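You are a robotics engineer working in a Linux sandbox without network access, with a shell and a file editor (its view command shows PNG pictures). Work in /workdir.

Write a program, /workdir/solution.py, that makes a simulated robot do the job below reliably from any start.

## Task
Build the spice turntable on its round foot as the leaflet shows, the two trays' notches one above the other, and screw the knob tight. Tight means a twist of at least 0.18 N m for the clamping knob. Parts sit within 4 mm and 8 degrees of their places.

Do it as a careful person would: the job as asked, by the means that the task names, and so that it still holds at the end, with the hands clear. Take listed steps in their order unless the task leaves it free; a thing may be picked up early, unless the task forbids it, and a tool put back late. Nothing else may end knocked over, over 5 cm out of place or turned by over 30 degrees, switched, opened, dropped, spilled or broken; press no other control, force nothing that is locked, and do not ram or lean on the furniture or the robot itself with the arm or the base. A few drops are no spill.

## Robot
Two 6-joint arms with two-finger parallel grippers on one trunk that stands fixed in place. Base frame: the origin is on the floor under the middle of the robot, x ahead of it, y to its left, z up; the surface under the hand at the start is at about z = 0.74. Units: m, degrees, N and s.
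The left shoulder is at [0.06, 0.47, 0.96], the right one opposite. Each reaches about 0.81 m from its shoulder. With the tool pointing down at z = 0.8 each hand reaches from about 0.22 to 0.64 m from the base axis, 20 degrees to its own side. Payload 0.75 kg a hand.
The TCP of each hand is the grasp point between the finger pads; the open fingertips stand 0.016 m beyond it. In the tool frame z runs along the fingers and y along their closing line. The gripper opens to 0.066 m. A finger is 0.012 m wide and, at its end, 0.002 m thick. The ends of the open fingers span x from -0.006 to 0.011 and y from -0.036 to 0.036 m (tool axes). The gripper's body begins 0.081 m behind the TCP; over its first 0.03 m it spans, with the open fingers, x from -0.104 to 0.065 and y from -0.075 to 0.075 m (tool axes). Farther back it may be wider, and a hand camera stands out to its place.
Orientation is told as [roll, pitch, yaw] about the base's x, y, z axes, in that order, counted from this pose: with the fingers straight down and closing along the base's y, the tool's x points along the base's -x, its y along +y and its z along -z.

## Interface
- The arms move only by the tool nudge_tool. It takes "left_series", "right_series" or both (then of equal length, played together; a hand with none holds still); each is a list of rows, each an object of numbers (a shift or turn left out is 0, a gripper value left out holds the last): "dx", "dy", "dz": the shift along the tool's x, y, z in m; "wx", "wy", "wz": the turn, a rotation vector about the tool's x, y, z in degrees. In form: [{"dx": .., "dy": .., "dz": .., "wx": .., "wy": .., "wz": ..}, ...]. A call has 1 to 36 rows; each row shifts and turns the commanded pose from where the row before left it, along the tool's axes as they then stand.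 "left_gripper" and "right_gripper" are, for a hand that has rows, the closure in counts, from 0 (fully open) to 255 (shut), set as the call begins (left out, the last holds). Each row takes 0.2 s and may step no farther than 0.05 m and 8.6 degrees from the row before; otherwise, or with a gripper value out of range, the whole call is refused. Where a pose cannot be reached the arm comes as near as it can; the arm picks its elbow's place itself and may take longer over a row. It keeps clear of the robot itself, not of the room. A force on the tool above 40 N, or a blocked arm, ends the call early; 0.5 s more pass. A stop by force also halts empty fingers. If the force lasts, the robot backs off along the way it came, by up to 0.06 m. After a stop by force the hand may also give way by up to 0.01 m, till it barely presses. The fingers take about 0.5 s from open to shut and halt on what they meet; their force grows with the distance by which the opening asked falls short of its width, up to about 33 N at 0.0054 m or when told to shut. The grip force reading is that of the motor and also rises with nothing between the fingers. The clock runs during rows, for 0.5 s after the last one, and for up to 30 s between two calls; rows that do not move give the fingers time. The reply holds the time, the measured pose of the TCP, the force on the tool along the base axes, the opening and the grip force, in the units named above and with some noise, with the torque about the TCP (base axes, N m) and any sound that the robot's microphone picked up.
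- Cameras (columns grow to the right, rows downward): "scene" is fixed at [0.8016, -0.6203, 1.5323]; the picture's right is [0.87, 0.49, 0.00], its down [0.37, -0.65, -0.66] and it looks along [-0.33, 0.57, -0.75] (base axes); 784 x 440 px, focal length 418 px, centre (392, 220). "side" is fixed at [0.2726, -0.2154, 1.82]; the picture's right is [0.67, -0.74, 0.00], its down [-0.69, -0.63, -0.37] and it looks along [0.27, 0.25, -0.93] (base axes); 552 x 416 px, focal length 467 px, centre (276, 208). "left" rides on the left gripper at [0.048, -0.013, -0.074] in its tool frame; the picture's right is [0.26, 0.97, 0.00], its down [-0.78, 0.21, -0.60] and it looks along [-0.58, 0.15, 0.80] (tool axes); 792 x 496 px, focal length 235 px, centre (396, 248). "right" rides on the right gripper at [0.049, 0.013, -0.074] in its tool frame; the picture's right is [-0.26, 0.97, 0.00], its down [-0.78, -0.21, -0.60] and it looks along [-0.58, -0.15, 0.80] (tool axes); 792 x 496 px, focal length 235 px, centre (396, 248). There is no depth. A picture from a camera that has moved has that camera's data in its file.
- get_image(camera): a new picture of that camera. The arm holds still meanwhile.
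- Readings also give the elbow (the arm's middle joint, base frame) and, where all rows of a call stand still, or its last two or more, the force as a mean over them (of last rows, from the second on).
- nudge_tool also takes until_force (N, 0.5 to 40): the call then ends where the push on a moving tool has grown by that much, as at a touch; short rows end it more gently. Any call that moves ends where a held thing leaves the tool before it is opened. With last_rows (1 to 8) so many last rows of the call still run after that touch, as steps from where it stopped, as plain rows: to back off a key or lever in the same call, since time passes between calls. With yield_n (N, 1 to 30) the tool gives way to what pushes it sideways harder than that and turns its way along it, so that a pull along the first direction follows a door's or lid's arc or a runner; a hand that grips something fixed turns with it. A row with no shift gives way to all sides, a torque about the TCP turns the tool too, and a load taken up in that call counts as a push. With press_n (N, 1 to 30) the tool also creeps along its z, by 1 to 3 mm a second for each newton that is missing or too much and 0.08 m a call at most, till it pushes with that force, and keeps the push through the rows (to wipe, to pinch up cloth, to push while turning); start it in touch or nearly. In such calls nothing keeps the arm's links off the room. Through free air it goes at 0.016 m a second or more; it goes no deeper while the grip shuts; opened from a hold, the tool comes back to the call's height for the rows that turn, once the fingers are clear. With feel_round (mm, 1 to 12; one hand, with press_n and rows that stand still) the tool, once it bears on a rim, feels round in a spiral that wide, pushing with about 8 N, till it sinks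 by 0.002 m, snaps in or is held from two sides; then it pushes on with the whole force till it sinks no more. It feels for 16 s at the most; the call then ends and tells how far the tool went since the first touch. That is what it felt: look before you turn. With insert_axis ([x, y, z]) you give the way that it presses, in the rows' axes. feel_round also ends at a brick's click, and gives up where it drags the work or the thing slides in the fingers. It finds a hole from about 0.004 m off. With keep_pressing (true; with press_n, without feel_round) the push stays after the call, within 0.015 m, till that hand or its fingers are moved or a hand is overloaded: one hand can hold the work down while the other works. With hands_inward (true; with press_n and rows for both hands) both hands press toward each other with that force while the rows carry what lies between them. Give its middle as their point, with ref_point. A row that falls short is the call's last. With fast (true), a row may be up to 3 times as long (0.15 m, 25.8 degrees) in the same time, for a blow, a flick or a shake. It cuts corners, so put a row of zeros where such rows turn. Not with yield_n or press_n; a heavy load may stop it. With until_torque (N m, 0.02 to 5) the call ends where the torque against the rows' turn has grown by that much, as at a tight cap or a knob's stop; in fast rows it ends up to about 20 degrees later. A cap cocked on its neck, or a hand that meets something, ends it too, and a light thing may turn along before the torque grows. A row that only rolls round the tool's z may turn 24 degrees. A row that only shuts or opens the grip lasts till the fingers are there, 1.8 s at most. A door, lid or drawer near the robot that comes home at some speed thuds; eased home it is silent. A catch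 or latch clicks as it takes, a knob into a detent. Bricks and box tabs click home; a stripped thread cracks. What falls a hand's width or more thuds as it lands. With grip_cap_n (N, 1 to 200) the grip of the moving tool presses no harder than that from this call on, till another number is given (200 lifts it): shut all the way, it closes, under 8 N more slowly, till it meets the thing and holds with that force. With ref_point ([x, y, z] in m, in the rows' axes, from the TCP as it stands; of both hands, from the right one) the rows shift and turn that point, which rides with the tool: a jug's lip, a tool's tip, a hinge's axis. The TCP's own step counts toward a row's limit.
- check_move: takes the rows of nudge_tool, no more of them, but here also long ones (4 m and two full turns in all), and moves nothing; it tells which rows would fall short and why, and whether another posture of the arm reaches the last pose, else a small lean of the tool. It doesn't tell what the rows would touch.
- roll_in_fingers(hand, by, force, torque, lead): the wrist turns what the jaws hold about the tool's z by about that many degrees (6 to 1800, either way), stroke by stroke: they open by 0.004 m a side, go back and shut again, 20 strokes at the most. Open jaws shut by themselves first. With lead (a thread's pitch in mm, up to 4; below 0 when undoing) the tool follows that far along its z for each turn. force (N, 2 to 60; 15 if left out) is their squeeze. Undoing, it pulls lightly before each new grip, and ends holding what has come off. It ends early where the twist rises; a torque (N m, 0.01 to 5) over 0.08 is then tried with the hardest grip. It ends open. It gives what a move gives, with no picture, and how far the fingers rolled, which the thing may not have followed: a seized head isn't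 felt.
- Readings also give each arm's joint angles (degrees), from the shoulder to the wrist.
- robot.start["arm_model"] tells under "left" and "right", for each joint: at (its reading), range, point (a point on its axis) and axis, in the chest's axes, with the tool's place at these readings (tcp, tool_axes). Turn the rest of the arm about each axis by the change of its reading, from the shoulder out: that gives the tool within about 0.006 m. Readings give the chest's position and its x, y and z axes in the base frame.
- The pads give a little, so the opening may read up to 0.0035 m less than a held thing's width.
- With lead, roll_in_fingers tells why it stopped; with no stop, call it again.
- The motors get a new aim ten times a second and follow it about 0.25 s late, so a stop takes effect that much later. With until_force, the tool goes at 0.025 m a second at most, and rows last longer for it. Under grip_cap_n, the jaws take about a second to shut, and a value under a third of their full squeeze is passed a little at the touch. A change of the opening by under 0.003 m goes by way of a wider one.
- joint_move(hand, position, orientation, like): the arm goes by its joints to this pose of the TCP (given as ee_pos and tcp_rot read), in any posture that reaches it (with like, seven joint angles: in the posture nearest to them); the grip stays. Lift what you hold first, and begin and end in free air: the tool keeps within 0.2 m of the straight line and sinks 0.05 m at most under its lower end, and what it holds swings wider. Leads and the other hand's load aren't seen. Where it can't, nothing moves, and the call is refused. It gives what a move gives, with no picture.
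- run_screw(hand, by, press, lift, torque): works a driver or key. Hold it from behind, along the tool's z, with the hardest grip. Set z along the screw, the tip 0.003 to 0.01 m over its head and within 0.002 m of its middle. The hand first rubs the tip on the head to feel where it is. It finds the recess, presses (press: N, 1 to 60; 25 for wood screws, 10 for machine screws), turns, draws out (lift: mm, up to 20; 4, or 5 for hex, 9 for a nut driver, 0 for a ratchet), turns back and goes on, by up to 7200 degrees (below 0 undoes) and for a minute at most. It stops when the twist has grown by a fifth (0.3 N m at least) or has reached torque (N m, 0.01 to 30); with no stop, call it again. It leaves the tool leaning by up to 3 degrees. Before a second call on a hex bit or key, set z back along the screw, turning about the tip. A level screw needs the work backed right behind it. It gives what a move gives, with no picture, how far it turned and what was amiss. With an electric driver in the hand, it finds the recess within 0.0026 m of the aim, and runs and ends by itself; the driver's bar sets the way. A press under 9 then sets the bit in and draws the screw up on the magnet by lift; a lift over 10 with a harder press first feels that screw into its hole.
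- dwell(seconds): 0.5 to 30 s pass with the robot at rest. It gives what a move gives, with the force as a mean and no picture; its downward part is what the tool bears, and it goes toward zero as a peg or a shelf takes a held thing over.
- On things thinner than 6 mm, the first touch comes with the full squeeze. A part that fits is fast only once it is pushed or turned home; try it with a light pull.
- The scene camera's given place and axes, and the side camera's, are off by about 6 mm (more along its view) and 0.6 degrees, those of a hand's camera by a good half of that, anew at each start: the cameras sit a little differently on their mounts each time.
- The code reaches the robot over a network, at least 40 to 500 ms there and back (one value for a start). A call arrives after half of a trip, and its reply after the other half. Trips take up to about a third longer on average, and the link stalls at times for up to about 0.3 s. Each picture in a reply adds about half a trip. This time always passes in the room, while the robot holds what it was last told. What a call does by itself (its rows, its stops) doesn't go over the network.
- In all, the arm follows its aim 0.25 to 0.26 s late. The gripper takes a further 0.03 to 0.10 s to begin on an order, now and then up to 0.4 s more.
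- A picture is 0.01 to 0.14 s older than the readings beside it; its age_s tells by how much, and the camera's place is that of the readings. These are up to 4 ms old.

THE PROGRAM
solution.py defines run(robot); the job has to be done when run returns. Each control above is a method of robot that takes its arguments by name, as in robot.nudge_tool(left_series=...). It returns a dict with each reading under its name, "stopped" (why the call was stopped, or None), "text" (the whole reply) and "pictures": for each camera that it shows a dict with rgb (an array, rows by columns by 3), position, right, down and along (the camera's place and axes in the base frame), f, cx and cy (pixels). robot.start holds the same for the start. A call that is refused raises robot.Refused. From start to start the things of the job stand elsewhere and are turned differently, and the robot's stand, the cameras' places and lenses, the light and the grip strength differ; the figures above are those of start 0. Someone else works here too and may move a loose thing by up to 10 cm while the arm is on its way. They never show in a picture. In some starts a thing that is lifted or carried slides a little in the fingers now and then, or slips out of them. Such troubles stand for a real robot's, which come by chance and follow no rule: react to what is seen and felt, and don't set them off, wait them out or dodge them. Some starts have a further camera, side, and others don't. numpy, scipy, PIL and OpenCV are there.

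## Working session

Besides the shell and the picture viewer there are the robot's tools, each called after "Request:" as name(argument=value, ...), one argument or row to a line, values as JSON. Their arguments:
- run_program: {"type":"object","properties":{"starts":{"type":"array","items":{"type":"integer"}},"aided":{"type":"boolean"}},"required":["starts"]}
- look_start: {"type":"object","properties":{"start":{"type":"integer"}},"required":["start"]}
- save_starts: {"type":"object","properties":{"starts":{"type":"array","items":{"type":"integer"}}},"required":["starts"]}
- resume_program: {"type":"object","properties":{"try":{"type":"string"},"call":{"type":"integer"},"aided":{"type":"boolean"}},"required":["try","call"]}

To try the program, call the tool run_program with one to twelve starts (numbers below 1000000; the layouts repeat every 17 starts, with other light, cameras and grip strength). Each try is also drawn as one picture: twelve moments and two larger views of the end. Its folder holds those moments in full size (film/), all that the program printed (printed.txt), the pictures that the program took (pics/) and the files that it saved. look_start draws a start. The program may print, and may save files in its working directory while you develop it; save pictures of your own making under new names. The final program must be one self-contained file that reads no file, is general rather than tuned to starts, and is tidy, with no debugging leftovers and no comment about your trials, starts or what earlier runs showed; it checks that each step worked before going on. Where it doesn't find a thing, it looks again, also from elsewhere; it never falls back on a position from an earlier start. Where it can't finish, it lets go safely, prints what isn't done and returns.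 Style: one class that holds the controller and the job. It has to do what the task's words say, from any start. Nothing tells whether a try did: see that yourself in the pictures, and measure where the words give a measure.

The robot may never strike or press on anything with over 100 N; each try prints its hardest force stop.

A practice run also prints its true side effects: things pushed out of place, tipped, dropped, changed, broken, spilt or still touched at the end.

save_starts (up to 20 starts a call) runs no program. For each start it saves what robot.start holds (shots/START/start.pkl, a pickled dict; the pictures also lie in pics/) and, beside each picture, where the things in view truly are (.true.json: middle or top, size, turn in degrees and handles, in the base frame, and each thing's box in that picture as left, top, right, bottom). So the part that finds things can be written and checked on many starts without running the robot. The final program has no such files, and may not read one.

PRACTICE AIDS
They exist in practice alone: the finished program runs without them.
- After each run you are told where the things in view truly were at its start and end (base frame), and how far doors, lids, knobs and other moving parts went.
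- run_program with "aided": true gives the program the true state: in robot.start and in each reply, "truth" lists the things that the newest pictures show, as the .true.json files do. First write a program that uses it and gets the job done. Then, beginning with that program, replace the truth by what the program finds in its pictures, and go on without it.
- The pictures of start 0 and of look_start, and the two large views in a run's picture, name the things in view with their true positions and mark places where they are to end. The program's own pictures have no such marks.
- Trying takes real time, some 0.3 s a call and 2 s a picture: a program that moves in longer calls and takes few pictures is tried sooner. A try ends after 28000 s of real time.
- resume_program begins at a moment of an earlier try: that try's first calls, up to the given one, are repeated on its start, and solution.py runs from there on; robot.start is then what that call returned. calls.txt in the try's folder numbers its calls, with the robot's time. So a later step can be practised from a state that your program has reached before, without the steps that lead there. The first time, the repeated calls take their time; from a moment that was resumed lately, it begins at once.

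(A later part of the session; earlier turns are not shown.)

```bash
cd /workdir && wc -l src/*.py && cat src/10_geometry.py src/35_tables.py
```

```text
   166 src/10_geometry.py
   227 src/20_shapes.py
   117 src/30_image.py
   129 src/32_search.py
    89 src/35_tables.py
   231 src/40_filter.py
    93 src/45_look.py
   206 src/47_find.py
   206 src/50_motion.py
   303 src/60_handling.py
   362 src/70_stack.py
   101 src/80_job.py
  2230 total
"""Builds the spice turntable with two soft arms.

Edge models of the parts are fitted to the camera pictures. One Kalman filter holds the places
of all parts together with the errors of the arms and cameras, so every look also calibrates
the robot. Each step of the leaflet is planned, carried out, looked at and, if need be, redone.
Lengths are in metres and angles in radians, except in the drawings of the parts (millimetres).
"""
from functools import lru_cache, partial
from itertools import product
from types import SimpleNamespace as Record

import cv2
import numpy as np
from numpy.linalg import norm
from scipy.sparse.csgraph import dijkstra
from scipy.spatial.transform import Rotation

MM, DEG = 1e-3, np.pi / 180
X, Y, Z = np.eye(3)
TABLE = 0.74
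WALLS = {"left": 0.635, "right": 0.675}


# ---------------------------------------------------------------- poses

def unit(vectors):
    return vectors / np.maximum(norm(vectors, axis=-1, keepdims=True), 1e-12)


def shift(offset):
    """The pose (or stack of poses) that shifts by an offset."""
    offset = np.asarray(offset, float)
    pose = np.tile(np.eye(4), offset.shape[:-1] + (1, 1))
    pose[..., :3, 3] = offset
    return pose


def turn(axis, angle=1.0):
    """The pose (or stack of poses) that turns by the rotation vector axis * angle."""
    vector = np.asarray(angle, float)[..., None] * axis
    pose = shift(np.zeros(vector.shape))
    matrices = Rotation.from_rotvec(vector.reshape(-1, 3)).as_matrix()
    pose[..., :3, :3] = matrices.reshape(vector.shape + (3,))
    return pose


def inverse(pose):
    back = np.array(pose)
    back[..., :3, :3] = np.swapaxes(pose[..., :3, :3], -1, -2)
    back[..., :3, 3:] = -back[..., :3, :3] @ pose[..., :3, 3:]
    return back


def carry(pose, points):
    """Points given in a pose's own axes, in the axes that the pose is given in."""
    if np.ndim(points) == 1:
        return pose[..., :3, :3] @ points + pose[..., :3, 3]
    return points @ np.swapaxes(pose[..., :3, :3], -1, -2) + pose[..., None, :3, 3]


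def from_twist(twist):
    return shift(twist[..., :3]) @ turn(twist[..., 3:])


def to_twist(pose):
    return np.concatenate([pose[..., :3, 3], Rotation.from_matrix(pose[..., :3, :3]).as_rotvec()], -1)


def between(start, end, count):
    """Evenly spaced poses on the straight way from one pose to another."""
    return start @ from_twist(np.linspace(0, 1, count)[:, None] * to_twist(inverse(start) @ end))


def effort_of(poses):
    """The steps between poses, counted in brisk rows."""
    steps = to_twist(inverse(poses[:-1]) @ poses[1:])
    return np.maximum(norm(steps[:, :3], axis=1) / 0.03, norm(steps[:, 3:], axis=1) / (6 * DEG))


def wrap(angle, period=2 * np.pi):
    return (angle + period / 2) % period - period / 2


def yaw_of(pose):
    return np.arctan2(pose[..., 1, 0] - pose[..., 0, 1], pose[..., 0, 0] + pose[..., 1, 1])


def tilt_of(pose):
    return np.arccos(np.clip(pose[..., 2, 2], -1, 1))


def upright(pose):
    return shift(pose[..., :3, 3]) @ turn(Z, yaw_of(pose))


def doubt(across, along, tilt, spin):
    """Standard deviations of a pose, from millimetres across and along its z, and degrees."""
    return np.array([across * MM, across * MM, along * MM, tilt * DEG, tilt * DEG, spin * DEG])


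# ---------------------------------------------------------------- the arm

JOINT_AXES = np.array([Z, Y, Y, X, Y, X])
JOINT_STEPS = shift([(0, 0, 0), (0, 0, 0), (0.05955, 0, 0.3), (0.3, 0, 0), (0, 0, 0), (0, 0, 0)])
UPPER_ARM, ELBOW_SET, FOREARM, HAND = np.hypot(0.05955, 0.3), np.arctan2(0.05955, 0.3), 0.3, 0.1997
FLANGE = shift(HAND * X) @ turn(Y, 90 * DEG)
# The range in use keeps clear of the stretched elbow and the straight wrist.
JOINT_LOW = np.array([-100, -70, -68, -160, 7, -168]) * DEG
JOINT_HIGH = np.array([100, 69, 80, 160, 122, 168]) * DEG
JOINT_STIFFNESS = np.array([65, 265, 227, 65, 60, 25])
OPEN = 0.066


def joint_steps(joints):
    return JOINT_STEPS @ turn(JOINT_AXES, joints)


def chain(steps):
    """The poses of a chain's links from the steps between them."""
    links = np.array(steps)
    for k in range(1, links.shape[-3]):
        links[..., k, :, :] = links[..., k - 1, :, :] @ links[..., k, :, :]
    return links


def tool_pose(joints):
    """The tool of an ideal arm, seen from its shoulder."""
    return chain(joint_steps(joints))[..., 5, :, :] @ FLANGE


def joints_for(pose):
    """The inverse of tool_pose; a pose out of reach gives a stretched elbow."""
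    wrist = pose[..., :3, 3] - HAND * pose[..., :3, 2]
    span = np.clip(norm(wrist, axis=-1), 0.02, UPPER_ARM + FOREARM - 1e-9)
    waist = np.arctan2(wrist[..., 1], wrist[..., 0])
    rise = np.arccos((span ** 2 + UPPER_ARM ** 2 - FOREARM ** 2) / (2 * span * UPPER_ARM))
    shoulder = np.arctan2(norm(wrist[..., :2], axis=-1), wrist[..., 2]) - rise - ELBOW_SET
    bend = np.arccos((span ** 2 - UPPER_ARM ** 2 - FOREARM ** 2) / (2 * UPPER_ARM * FOREARM))
    elbow = bend + ELBOW_SET - np.pi / 2
    rest = turn(Y, -shoulder - elbow) @ turn(Z, -waist) @ pose @ inverse(FLANGE)
    return np.stack([waist, shoulder, elbow, np.arctan2(rest[..., 1, 0], -rest[..., 2, 0]),
                     np.arccos(np.clip(rest[..., 0, 0], -1, 1)),
                     np.arctan2(rest[..., 0, 1], rest[..., 0, 2])], -1)


def strain(joints):
    """0 for an easy posture, growing to about 1 at the end of the range, infinite beyond."""
    room = np.minimum(joints - JOINT_LOW, JOINT_HIGH - joints)
    return np.where(room.min(-1) > 0, np.exp(-np.abs(room) / (10 * DEG)).sum(-1), np.inf)


def give(joints, point, force):
    """How far the command must lead for a point that rides on the tool to push with a force."""
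    links = chain(joint_steps(joints))
    levers = carry(tool_pose(joints), point)[..., None, :] - links[..., :3, 3]
    axes = np.einsum("...ijk,ik->...ij", links[..., :3, :3], JOINT_AXES)
    return np.sum(axes * np.cross(levers, force[..., None, :]), -1) / JOINT_STIFFNESS


def lag(joints, trend):
    """How far weight and friction keep the joints behind their command after moving one way (-1 to 1)."""
    reach = norm(carry(tool_pose(joints), -0.1 * Z)[..., :2], axis=-1)[..., None]
    friction = (0.27, 0.05, 0.36, 0.08, 0.08, 0.24) + reach * (0, 1.4, 0.2, 0, 0, 0)
    return (friction * trend - reach * (0, 3.4, -1.5, 0, 0, 0)) * DEG


# ---------------------------------------------------------------- ways to hold the parts

HAND_WOBBLE = doubt(0.5, 0.5, 0.12, 0.15)
GRIP_PLAY = np.array([1 * MM, 0.4 * MM, 1 * MM, 1.2 * DEG, 2.5 * DEG, 1.5 * DEG])
POLE_PLAY, SEAT_PLAY, TABLE_PLAY = doubt(0.2, 0.1, 0.7, 3), doubt(0.3, 0.6, 0.6, 1.5), doubt(3, 0.3, 0.3, 3)
TIGHT_TWIST, FIRM_TWIST = 0.22, 0.27
SURE_MATCH, GOOD_MATCH, FAIR_MATCH = 0.7, 0.58, 0.45
PINCH = np.array([3 * MM, 0, 11 * MM])
POINTING_DOWN = turn(Y, np.pi)

INVENTORY = {"right board": 1, "left board": 1, "leaflet": 1, "tray": 2, "foot": 1, "divider": 4,
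             "pole": 1, "support": 2, "tube": 1, "bearing": 1, "collar": 1, "knob": 1}
FURNITURE, LARGE, SMALL = list(INVENTORY)[:3], list(INVENTORY)[3:5], list(INVENTORY)[5:]

# Width between the fingers and heights of the grip (mm), its headings and best lean (degrees),
# how often the part repeats round its axis, and whether it may go in upside down.
PARTS = {
    "foot": Record(width=58, heights=[31], headings=range(0, 360, 15), lean=20, repeats=24, flips=False),
    "bearing": Record(width=44, heights=[13], headings=range(0, 360, 15), lean=15, repeats=24, flips=True),
    "pole": Record(width=16, heights=[125, 160, 200, 95], headings=range(0, 360, 10), lean=35, repeats=4, flips=False),
    "support": Record(width=48, heights=[20], headings=range(5, 360, 10), lean=30, repeats=4, flips=False),
    "tray": Record(width=34, heights=[14, 19], headings=range(0, 360, 5), lean=30, repeats=1, flips=False),
    "divider": Record(width=5, heights=[22], headings=(0, 180), lean=25, repeats=2, flips=True),
    "tube": Record(width=29, heights=[48, 32], headings=range(5, 360, 10), lean=30, repeats=4, flips=True),
    "collar": Record(width=32, heights=[10, 13], headings=range(5, 360, 10), lean=25, repeats=4, flips=True),
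    "knob": Record(width=41, heights=[13, 18], headings=range(0, 360, 15), lean=0, repeats=24, flips=False),
}
# Grips for parts that lie flat or upside down, with the poses in the part's axes that they are counted from.
SPARE_GRIPS = {
    "divider": Record(width=38, heights=[4.5, 5.5], headings=(0, 180), lean=15,
                      frames=np.concatenate(shift([[(x, 0, 0.019)] for x in (-0.029, 0.029)]) @ turn(X, [np.pi / 2, -np.pi / 2]))),
    "support": Record(width=48, heights=[-17], headings=range(5, 360, 10), lean=15, frames=turn(X, [np.pi])),
    "knob": Record(width=41, heights=[-14], headings=range(0, 360, 15), lean=15, frames=turn(X, [np.pi])),
}

POLE_SEAT, KNOB_HOME = shift(0.0214 * Z), 0.2163
# The leaflet's steps after the foot: the part, what carries it, its seat there, how far above the
# seat it first meets the work, and how far it may slide down by itself.
STEPS = [Record(name=name, kind=name.split()[-1], anchor=anchor, seat=seat, entry=entry * MM, drop=drop * MM)
         for name, anchor, seat, entry, drop in (
    ("bearing", "foot", shift(0.04 * Z), 6, 0),
    ("pole", "foot", POLE_SEAT, 35, 0),
    ("lower support", "pole", shift(0.0403 * Z), 190, 40),
    ("lower tray", "pole", shift(0.0663 * Z), 164, 40),
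    ("first divider", "tray", turn(Z, 90 * DEG) @ shift((0.0605, 0, 0.0035)), 24, 0),
    ("second divider", "tray", turn(Z, 180 * DEG) @ shift((0.0605, 0, 0.0035)), 24, 0),
    ("tube", "pole", shift(0.0903 * Z), 140, 40),
    ("upper support", "pole", shift(0.1503 * Z), 80, 20),
    ("upper tray", "pole", shift(0.1763 * Z), 54, 20),
    ("third divider", "tray", turn(Z, 90 * DEG) @ shift((0.0605, 0, 0.0035)), 24, 0),
    ("fourth divider", "tray", turn(Z, 180 * DEG) @ shift((0.0605, 0, 0.0035)), 24, 0),
    ("collar", "pole", shift(0.2003 * Z), 30, 10),
    ("knob", "pole", shift(0.2255 * Z), 5, 0))]
# Places for the foot where both hands reach the top of the pole from straight above.
SITES = shift([(0.305, y, TABLE) for y in (-0.03, 0.03, -0.06, 0.06)])


def cheapest(plans):
    return min((plan for plan in plans if plan and np.isfinite(plan.cost)), key=lambda plan: plan.cost, default=None)


def alike(kind):
    """The poses, in a part's own axes, in which it looks and fits the same."""
    part = PARTS[kind]
    poses = turn(Z, np.arange(part.repeats) * 2 * np.pi / part.repeats)
    return np.r_[poses, poses @ shift(shape_of(kind).height * Z) @ turn(X, np.pi)] if part.flips else poses


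@lru_cache(None)
def grasps_of(kind, side, spare):
    """The tool's poses on a part, before and after shutting, that touch it with the pads alone, and their costs."""
    part, shape = (SPARE_GRIPS if spare else PARTS)[kind], shape_of(kind)
    frames = (part.frames if spare else alike(kind)[::part.repeats])[:, None]
    leans = [*range(-60, -20, 15), -20, -10, *range(0, 81, 5)]
    rank, heading, lean = np.array(list(product(range(len(part.heights)), part.headings, leans))).T
    poses = (shift(np.outer(np.take(part.heights, rank), Z * MM)) @ turn(Z, heading * DEG) @ turn(Y, -lean * DEG)
             @ POINTING_DOWN @ shift(-PINCH))
    costs = 0.3 * rank + np.minimum(((lean - part.lean) / 22) ** 2, 1 + np.abs(lean - part.lean) / 30)
    # The square pole turns its flats to the fingers as they shut.
    skew = wrap(heading, 90) * (kind == "pole")
    holds, costs, fits = turn(Z, -skew * DEG) @ poses, costs + np.abs(skew) / 15, np.abs(skew) < 35
    for extra, back, least in ((0, 0, -0.6), (5, 0, 1), (5, 12, 1), (5, 25, 1)):
        balls = hand_balls(side, part.width + extra)
        points = carry(frames[0] @ holds @ shift(-back * MM * Z), balls[:, :3])
        gaps = distance(shape, points.reshape(-1, 3)).reshape(len(poses), -1) - balls[:, 3]
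        fits &= gaps.min(1) > least * MM
    return np.concatenate(frames @ poses[fits]), np.concatenate(frames @ holds[fits]), np.tile(costs[fits], len(frames))
```

```bash
cd /workdir && cat src/40_filter.py src/50_motion.py
```

```text
class TurntableBuilder:
    """The controller and the job."""

    def __init__(self, robot):
        self.robot = robot
        self.random = np.random.default_rng(0)
        self.nodes, self.things, self.arms, self.cameras = [], [], [], {}
        self.errors, self.covariance = np.zeros((0, 4, 4)), np.zeros((0, 0))
        for name, side in (("left", 1), ("right", -1)):
            self.arms.append(self.add_arm(name, side))
        for name, picture in robot.start["pictures"].items():
            if name not in self.cameras:
                self.cameras[name] = self.add_node(None, self.camera_pose(picture), doubt(5, 11, 0.5, 0.5), arm=None)
        self.add_thing("stand", shift(0.833 * Z), doubt(2, 2, 0.1, 0.1))
        for kind, count in INVENTORY.items():
            for _ in range(count):
                self.forget(self.add_thing(kind, np.eye(4), np.zeros(6)))

    # ------------------------------------------------------------ the filter

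    def add_node(self, parent, step, deviations, **more):
        """A pose in the filter: its parent's pose, then a known step, then an estimated error."""
        node = Record(slot=len(self.nodes), parent=parent, step=step, **more)
        self.nodes.append(node)
        self.errors = np.concatenate([self.errors, [np.eye(4)]])
        self.covariance = np.pad(self.covariance, (0, 6))
        self.loosen(node, deviations)
        return node

    def drop_nodes(self, count):
        """Keeps only so many of the filter's nodes."""
        self.nodes, self.errors = self.nodes[:count], self.errors[:count]
        self.covariance = self.covariance[:6 * count, :6 * count]

    def add_arm(self, name, side):
        start = self.robot.start
        arm = Record(name=name, side=side, links=[], held=None, joints=None, bias=np.zeros(6), push=np.zeros(3),
                     trend=np.zeros(6), shoulder=shift((0.06, 0.47 * side, 0.96)), wall=WALLS[name], leaning=False)
        arm.base = self.add_node(None, arm.shoulder, doubt(3, 3, 0.1, 0.1))
        for axis in JOINT_AXES:
            deviations = doubt(0.4, 0.4, 0.05, 0.05) + np.r_[0, 0, 0, axis] * (2.5 if axis[0] else 1.0) * DEG
            arm.links.append(self.add_node((arm.links or [arm.base])[-1], np.eye(4), deviations))
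        arm.hand = self.add_node(arm.links[-1], FLANGE, HAND_WOBBLE)
        arm.pinch = self.add_node(arm.hand, shift(PINCH), np.zeros(6))
        arm.fingers = [self.add_node(arm.hand, np.eye(4), np.zeros(6), kind=kind, shape=shape_of(kind))
                       for kind in ("near finger", "far finger")]
        self.read_arm(arm, start)
        arm.command = self.command_for(arm, arm.joints, arm.trend)
        picture = start["pictures"].get(name) or self.robot.get_image(camera=name)["pictures"][name]
        mount = inverse(arm.shoulder @ tool_pose(arm.joints)) @ self.camera_pose(picture)
        self.cameras[name] = self.add_node(arm.hand, mount, doubt(2.5, 3.5, 0.3, 0.3), arm=arm)
        return arm

    def add_thing(self, kind, pose, deviations):
        thing = self.add_node(None, pose, deviations, kind=kind, shape=shape_of(kind), known=True, built=False,
                              dropped=False, misses=0)
        self.things.append(thing)
        return thing

    def pose(self, node):
        return np.eye(4) if node is None else self.pose(node.parent) @ node.step @ self.errors[node.slot]

    @staticmethod
    def span(node):
        return slice(6 * node.slot, 6 * node.slot + 6)

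    def loosen(self, node, deviations):
        self.covariance[self.span(node), self.span(node)] += np.diag(np.square(deviations))

    def fade(self, node, keep, deviations):
        """Keeps only a share of what is known about a node's error."""
        self.errors[node.slot] = from_twist(keep * to_twist(self.errors[node.slot]))
        self.covariance[self.span(node)] *= keep
        self.covariance[:, self.span(node)] *= keep
        self.loosen(node, deviations * np.sqrt(1 - keep ** 2))

    def assume(self, thing, parent, pose, deviations):
        """Takes a thing to be at a pose, riding on a parent from now on."""
        thing.parent, thing.step, thing.known, thing.misses = parent, inverse(self.pose(parent)) @ pose, True, 0
        self.fade(thing, 0, deviations)

    def motion(self, node):
        """How a node moves, as a twist about the base's origin, with each error in the filter."""
        result = np.zeros((6, len(self.covariance)))
        while node is not None:
            pose, block = self.pose(node), result[:, self.span(node)]
            block[:3, :3] = block[3:, 3:] = pose[:3, :3]
            block[:3, 3:] = np.cross(pose[:3, 3], pose[:3, :3].T).T
            node = node.parent
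        return result

    def read_arm(self, arm, reply):
        reading = shift(reply[arm.name + "_ee_pos"])
        reading[:3, :3] = Rotation.from_euler("xyz", reply[arm.name + "_tcp_rot"], degrees=True).as_matrix() * (-1, 1, -1)
        joints = joints_for(inverse(arm.shoulder) @ reading)
        if arm.joints is not None:
            self.fade(arm.hand, np.exp(-0.02 - np.abs(joints - arm.joints).max() / 0.6), HAND_WOBBLE)
        arm.joints, arm.width, arm.force = joints, reply[arm.name + "_width"], np.array(reply[arm.name + "_force"])
        arm.twist = reply[arm.name + "_torque"][2]
        for finger, sign in zip(arm.fingers, (-1, 1)):
            finger.step = shift(sign * arm.width / 2 * Y)
        for link, step in zip(arm.links, joint_steps(joints)):
            link.step = step

    # ------------------------------------------------------------ seeing

    @staticmethod
    def camera_pose(picture):
        pose = shift(picture["position"])
        pose[:3, :3] = Rotation.from_matrix(np.c_[picture["right"], picture["down"], picture["along"]]).as_matrix()
        return pose

    def take_view(self, name, picture=None):
        picture = picture or self.robot.get_image(camera=name)["pictures"][name]
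        camera = self.cameras[name]
        view = Record(name=name, camera=camera, live=True, good=not camera.arm, focal=picture["f"], fields={},
                      centre=np.array([picture["cx"], picture["cy"]]) - 0.5,
                      image=cv2.GaussianBlur(np.asarray(picture["rgb"], np.float32), (0, 0), 0.6))
        balls = np.concatenate([self.arm_balls(arm, arm.joints[None], arm.width)[0]
                                for arm in self.arms if arm is not camera.arm])
        view.balls = balls[balls[:, 3] > 0]
        self.aim_views([view])
        return view

    def aim_views(self, views):
        """Brings views up to date with the filter."""
        for view in views:
            pose = self.pose(view.camera)
            if view.live:
                view.fingers = [(finger.shape, self.pose(finger)) for arm in self.arms for finger in arm.fingers]
            else:
                view.fingers = [(shape, pose @ inverse(view.pose) @ place) for shape, place in view.fingers]
            view.pose = pose

    def trace(self, things, views):
        """The outlines of things in the views that show them."""
        blockers = [(thing.shape, self.pose(thing)) for thing in self.things if thing.known]
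        traces = []
        for view, thing in product(views, things):
            trace = outline(view, thing.shape, self.pose(thing), view.fingers + blockers)
            trace.view, trace.thing = view, thing
            if len(trace.local) >= 12:
                traces.append(trace)
        return traces

    def match(self, traces):
        """The share of the outlines that lies on edges of the pictures."""
        found = total = 1e-9
        for trace in traces:
            pixels, depth = project(trace.view, carry(self.pose(trace.thing), trace.local))
            offsets, clear = seek_edges(trace.view, pixels, trace.normal, 1.2)
            weights = np.where(trace.rim, 1.0, 0.5)
            slack = np.minimum(0.8 + 0.25 * MM * trace.view.focal / depth, 2)
            found += np.sum(weights * np.minimum(1.5 * clear, 1) * (np.abs(offsets) < slack))
            total += weights.sum()
        return found / (total + 4)

    def sweep(self, traces, size, reach):
        """A coarse search, as far as the filter and a reach in pixels allow, for where the outlines meet edges."""
        probes, across = [], []
        for trace in traces:
            some = slice(None, None, len(trace.local) // 100 + 1)
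            pixels, _, slopes = pixel_slopes(trace.view, carry(self.pose(trace.thing), trace.local[some]))
            probes.append((trace.view, pixels, slopes @ trace.lever, doubled(trace.normal[some])))
            across.extend(np.einsum("ij,ijk->ik", trace.normal[some], slopes @ trace.lever))
        _, blurs, ways = np.linalg.svd(np.array(across) / np.sqrt(len(across)), full_matrices=False)
        if norm(blurs) < 1.8:
            return np.zeros(size)
        ways, blurs = ways[blurs > 0.25], blurs[blurs > 0.25]
        blur = norm(np.minimum(blurs, reach))
        tries = self.random.normal(size=(int(np.clip(200 * blur, 400, 3000)), len(ways))) * np.minimum(reach / blurs, 1.1)
        tries[0] = 0
        for scale in [s for s in (16, 16, 8, 8, 8, 4, 4, 4) if s < blur / 1.5] + [2, 2, 2, 1, 1]:
            score = -0.15 * np.sum(tries ** 2, 1)
            for view, pixels, slopes, normals in probes:
                moved = pixels + (tries @ (slopes.reshape(-1, size) @ ways.T).T).reshape(len(tries), -1, 2)
                score += np.einsum("ijk,jk->i", sample(edge_field(view, scale), (moved + 0.5) / scale - 0.5), normals)
            best = tries[np.argsort(-score)[:20]]
            scatter = self.random.normal(size=(400, len(ways))) * self.random.uniform(0.15, 1, (400, 1))
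            tries = np.r_[best, np.repeat(best, 20, 0) + scatter * np.minimum(scale / blurs, 0.9)]
        return best[0] @ ways

    def fit(self, things, views, need, reach=np.inf):
        """Fits things to views and returns the match. The filter takes in a good fit."""
        traces = self.trace(things, views)
        if not traces:
            return 0.0
        motions = {(id(t.view), t.thing.slot): self.motion(t.thing) - self.motion(t.view.camera) for t in traces}
        stacked = np.concatenate(list(motions.values()))
        sizes, ways = np.linalg.eigh(stacked @ self.covariance @ stacked.T)
        gain = self.covariance @ stacked.T @ ways[:, sizes > 1e-13] / np.sqrt(sizes[sizes > 1e-13])
        before, size = self.errors, gain.shape[1]

        def apply(change):
            self.errors = before @ from_twist((gain @ change).reshape(-1, 6))
            self.aim_views(views)

        def with_levers(found):
            found = [t for t in found if (id(t.view), t.thing.slot) in motions]
            for t in found:
                t.lever = motions[id(t.view), t.thing.slot] @ gain
            return found

        change = self.sweep(with_levers(traces), size, reach)
        for spread, anew in ((3, change.any()), (2.5, False), (2, False), (1.5, True), (1.2, False), (1.2, False)):
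            apply(change)
            traces = with_levers(self.trace(things, views)) if anew else traces
            information, pull = np.eye(size), -change
            for trace in traces:
                pixels, depth, slopes = pixel_slopes(trace.view, carry(self.pose(trace.thing), trace.local))
                slopes = np.einsum("ij,ijk->ik", trace.normal, slopes) @ trace.lever
                offsets, clear = seek_edges(trace.view, pixels, trace.normal, spread)
                noise = 0.3 ** 2 + (0.12 * MM * trace.view.focal / depth) ** 2
                weights = clear / (1 + offsets ** 2 / (0.3 * spread ** 2 + 3 * noise)) ** 2
                weights *= min(1, 30 / max(weights.sum(), 1)) / noise
                # A whole outline may show a little too large or too small.
                swell = np.sum(trace.normal * (pixels - pixels.mean(0)), 1)
                swell *= np.sqrt(noise / np.mean(swell ** 2 + 1))
                weighted = slopes.T * weights
                weighted -= np.outer(weighted @ swell, weights * swell) / (1 + weights @ swell ** 2)
                information += weighted @ slopes
                pull = pull + weighted @ offsets
            change = change + np.linalg.solve(information, pull)
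        apply(change)
        quality = self.match(traces) if change @ change < 30 + size else 0.0
        if quality >= need:
            self.covariance -= gain @ (np.eye(size) - np.linalg.inv(information)) @ gain.T
        else:
            apply(np.zeros(size))
        return quality

    # ------------------------------------------------------------ reaching and keeping clear

    def links_at(self, arm, joints):
        """The true poses of the arm's links at joint readings, with the tool's as the last."""
        links = self.pose(arm.base) @ chain(joint_steps(joints) @ self.errors[[link.slot for link in arm.links]])
        links[..., 5, :, :] = links[..., 5, :, :] @ FLANGE @ self.errors[arm.hand.slot]
        return links

    def tool_at(self, arm, joints):
        return self.links_at(arm, joints)[..., 5, :, :]

    def solve(self, arm, poses):
        """The joint readings at which the tool is truly at the poses."""
        back = inverse(arm.shoulder)
        joints = wanted = joints_for(back @ poses)
        for _ in range(3):
            joints = joints + wrap(wanted - joints_for(back @ self.tool_at(arm, joints)))
        return joints

    def arm_balls(self, arm, postures, opening, load=None):
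        """For each posture, balls that cover the arm and the points of its load."""
        links = self.links_at(arm, postures)
        own = hand_balls(arm.side, round(opening / MM))
        if load is not None:
            own = np.r_[own, np.c_[load, np.zeros(len(load))]]
        centres = np.concatenate([carry(links[:, 5], own[:, :3]),
                                  carry(links[:, 2], np.linspace(0, FOREARM, 9)[:, None] * X)], 1)
        radii = np.broadcast_to(np.r_[own[:, 3], [0.04] * 9], centres.shape[:2])
        return np.dstack([centres, radii])

    def gaps(self, balls, ignore=(), most=0.03):
        """How far each ball is from the walls, the table and the things on it, counted up to a limit."""
        x, y, z, radii = np.ascontiguousarray(balls.reshape(-1, 4).T)
        result = np.minimum(np.min([z - TABLE] + [arm.wall - arm.side * y for arm in self.arms], 0) - radii, most)
        for thing in self.things:
            if thing.known and thing not in ignore:
                pose = self.pose(thing)
                corners, reach = carry(pose, thing.shape.points), radii + most + 5 * MM
                low, high = corners.min(0), corners.max(0)
                near = np.flatnonzero((z - reach < max(high[2], pose[2, 3] + thing.shape.height)) & (x + reach > low[0])
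                                      & (x - reach < high[0]) & (y + reach > low[1]) & (y - reach < high[1]))
                if len(near):
                    points = carry(inverse(pose), np.c_[x[near], y[near], z[near]])
                    result[near] = np.minimum(result[near], distance(thing.shape, points) - radii[near])
        return result.reshape(balls.shape[:-1])

    def other(self, arm):
        return self.arms[arm is self.arms[0]]

    def in_hand(self, arm):
        return inverse(self.pose(arm.hand)) @ self.pose(arm.held)

    def clearance(self, arm, postures):
        """For each posture, how near the arm and its load come to anything else."""
        load = carry(self.in_hand(arm), arm.held.shape.points) if arm.held else None
        balls, other = self.arm_balls(arm, postures, arm.width, load), self.other(arm)
        result = self.gaps(balls, [arm.held]).min(1)
        theirs = self.arm_balls(other, other.joints[None], other.width)[0]
        fingers = np.c_[carry(self.pose(other.hand), np.outer([0, -0.045], Z)), other.width / 2 + np.array([0.015, 0.035])]
        for ball in np.r_[theirs[theirs[:, 3] > 0], fingers]:
            result = np.minimum(result, (norm(balls[..., :3] - ball[:3], axis=2) - balls[..., 3] - ball[3]).min(1))
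        return result

    def route(self, arm, goal, margin=0.025):
        """A way through postures to the goal that keeps a margin, except next to its two ends."""
        ends = np.array([arm.joints, goal])
        tools, rooms = self.tool_at(arm, ends), self.clearance(arm, ends)
        stations = [self.tool_at(arm, ends.mean(0)), *tools]
        vias = [shift(up * Z + back * unit((arm.shoulder - tool)[:3, 3] * (1, 1, 0))) @ tool @ shift(-out * Z)
                for tool, up, (back, out) in product(stations, (0, 0.04, 0.09, 0.15, 0.22, 0.3),
                                                     ((0, 0), (0.07, 0), (0.16, 0), (0.28, 0), (0, 0.06)))]
        vias = self.solve(arm, np.array(vias))
        vias = np.concatenate([vias] + [vias[::5] + np.eye(6)[0] * waist * DEG for waist in (-15, 15)])
        postures = np.r_[ends, vias[np.isfinite(strain(vias))]]
        lengths = norm((postures[:, None] - postures) * (0.5, 0.5, 0.35, 0.15, 0.2, 0.08), axis=2) + 0.03
        checked = set()
        while True:
            _, previous = dijkstra(lengths, indices=1, return_predecessors=True)
            if previous[0] < 0:
                return None
            way = [0]
            while way[-1] != 1:
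                way.append(previous[way[-1]])
            for leg in set(zip(way, way[1:])) - checked:
                path = np.linspace(*postures[list(leg)], int(lengths[leg] / 0.015))
                away = norm(self.tool_at(arm, path)[:, None, :3, 3] - tools[:, :3, 3], axis=2)
                tight = self.clearance(arm, path) < np.minimum((rooms - 3 * MM + 0.2 * away).min(1), margin)
                checked.add(leg)
                if tight.any():
                    lengths[leg] = lengths[leg[::-1]] = np.inf
                    for end in (0, -1):
                        if tight[end]:
                            lengths[leg[end]] = lengths[:, leg[end]] = np.inf
                    break
            else:
                return postures[way]

    # ------------------------------------------------------------ moving

    def send(self, arm, way, **more):
        """One call that leads the command along poses, a row for each step."""
        twists = np.round(to_twist(inverse(way[:-1]) @ way[1:]) / (1, 1, 1, DEG, DEG, DEG), 8)
        rows = [dict(zip(("dx", "dy", "dz", "wx", "wy", "wz"), twist.tolist())) for twist in twists]
        reply = self.robot.nudge_tool(**{arm.name + "_series": rows}, **more)
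        stop = reply["stopped"] or "out of reach" * ("out of reach" in reply["text"])
        arm.command = way[-1]
        for each in self.arms:
            self.read_arm(each, reply)
            each.leaning = any(each.name in line and "leant on" in line for line in reply["text"].splitlines())
            if stop and (each is arm or f"({each.name} hand)" in stop):
                each.trend, each.bias, each.command = np.zeros(6), np.zeros(6), tool_pose(each.joints)
        if stop:
            raise RuntimeError(f"the {arm.name} arm's move was cut short: {stop}")

    def play(self, arm, poses):
        """Leads the command through poses. An arm that comes to lean on something goes back the way it came."""
        for first in range(0, len(poses), 36):
            way, free = np.r_[[arm.command], poses[first:first + 36]], not arm.leaning
            self.send(arm, way)
            if arm.leaning and free:
                arm.wall = max(arm.wall - 0.03, 0.57)
                self.send(arm, way[::-1])
                raise RuntimeError(f"the {arm.name} arm has met something")
        if arm.held and arm.width < arm.least_width:
            raise RuntimeError(f"the {arm.held.kind} has slipped out")

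    def drive(self, arm, path, free=True):
        """Runs through postures, a row each, with the command leading by the joints' lag.

        In free air, what is left of the error teaches the bias.
        """
        trends, arm.push = [], np.zeros(3)
        for last, joints in zip([arm.joints, *path], path):
            arm.trend = np.clip(arm.trend + (joints - last) / (0.06 * DEG), -1, 1)
            trends.append(arm.trend)
        poses = np.r_[[arm.command], self.command_for(arm, np.array(path), np.array(trends))]
        cuts = (effort_of(poses) / 1.3).astype(int)
        self.play(arm, np.concatenate([between(a, b, n + 2)[1:] for a, b, n in zip(poses, poses[1:], cuts)]))
        if free:
            wanted, reached = tool_pose(np.array([path[-1], arm.joints]))
            error = np.r_[(wanted - reached)[:3, 3], to_twist(wanted @ inverse(reached))[3:]]
            most, scatter = doubt(15, 15, 2, 2), doubt(1, 1, 0.3, 0.3)
            arm.bias = arm.bias + 0.8 * np.clip(error, -most, most) - 0.4 * np.clip(error, -scatter, scatter)

    @staticmethod
    def command_for(arm, joints, trend):
        pose = tool_pose(joints + lag(joints, trend))
        pose[..., :3, :3] = turn(arm.bias[3:])[:3, :3] @ pose[..., :3, :3]
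        return shift(arm.bias[:3]) @ pose

    def relax(self, arm):
        """Takes all lead out of the command, so that the arm neither pushes nor creeps."""
        arm.trend = np.zeros(6)
        self.drive(arm, [arm.joints], free=False)

    def roll(self, arm, angle):
        count = int(abs(angle) / (22 * DEG)) + 1
        self.play(arm, arm.command @ turn(Z, np.linspace(0, angle, count + 1)[1:]))

    @staticmethod
    def check_reach(arm, postures):
        if np.any((postures < JOINT_LOW - 5 * DEG) | (postures > JOINT_HIGH + 5 * DEG)):
            raise RuntimeError(f"the {arm.name} arm does not reach")

    def travel(self, arm, goal):
        """Goes to a posture by a clear way, easing in and out."""
        self.check_reach(arm, goal)
        way = self.route(arm, goal)
        way = self.route(arm, goal, 0.012) if way is None else way
        if way is None:
            raise RuntimeError(f"the {arm.name} arm has no clear way")
        path = np.concatenate([np.linspace(a, b, 30) for a, b in zip(way, way[1:])])
        effort = np.r_[0, np.cumsum(effort_of(tool_pose(path)))]
        count = int(effort[-1]) + 4
        pace = np.minimum(np.minimum(np.arange(count) + 0.7, count - 0.5 - np.arange(count)), 3)
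        marks = np.cumsum(pace) / pace.sum() * effort[-1]
        self.drive(arm, np.stack([np.interp(marks, effort, joint) for joint in path.T], 1))

    def glide(self, arm, pose, step=0.012, free=True):
        """Goes straight to a pose, by about so long a step a row."""
        twist = to_twist(inverse(self.pose(arm.hand)) @ pose)
        count = int(max(norm(twist[:3]) / step, norm(twist[3:]) / (4 * DEG))) + 2
        path = self.solve(arm, between(self.pose(arm.hand), pose, count))
        path = path[1:] + arm.joints - path[0]
        self.check_reach(arm, path)
        self.drive(arm, path, free)

    def settle(self, arm, pose, point=np.zeros(3), within=0.7 * MM, tries=6):
        """Corrects the tool till a point that rides on it is where the pose puts it."""
        bias, misses = arm.bias, []
        while True:
            misses.append((carry(self.pose(arm.hand), point) - carry(pose, point)) * (1, 1, 0.5))
            if norm(misses[-1]) < within and norm(to_twist(inverse(pose) @ self.pose(arm.hand))[3:]) < 1.2 * DEG:
                return True
            held_back = norm(np.maximum(misses[-1], (-np.inf, -np.inf, 0)))
            if len(misses) > 2 and held_back > max(2.5 * MM, 3 * norm(misses[-1] - misses[-2])):
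                arm.bias = bias
                raise RuntimeError(f"the {arm.name} hand has met something")
            if len(misses) > tries:
                return False
            self.glide(arm, pose)

    def grip(self, arm, opening):
        counts = int(np.clip(round(255 * (1 - opening / OPEN)), 0, 255))
        self.send(arm, np.array([arm.command] * 2), **{arm.name + "_gripper": counts})
```

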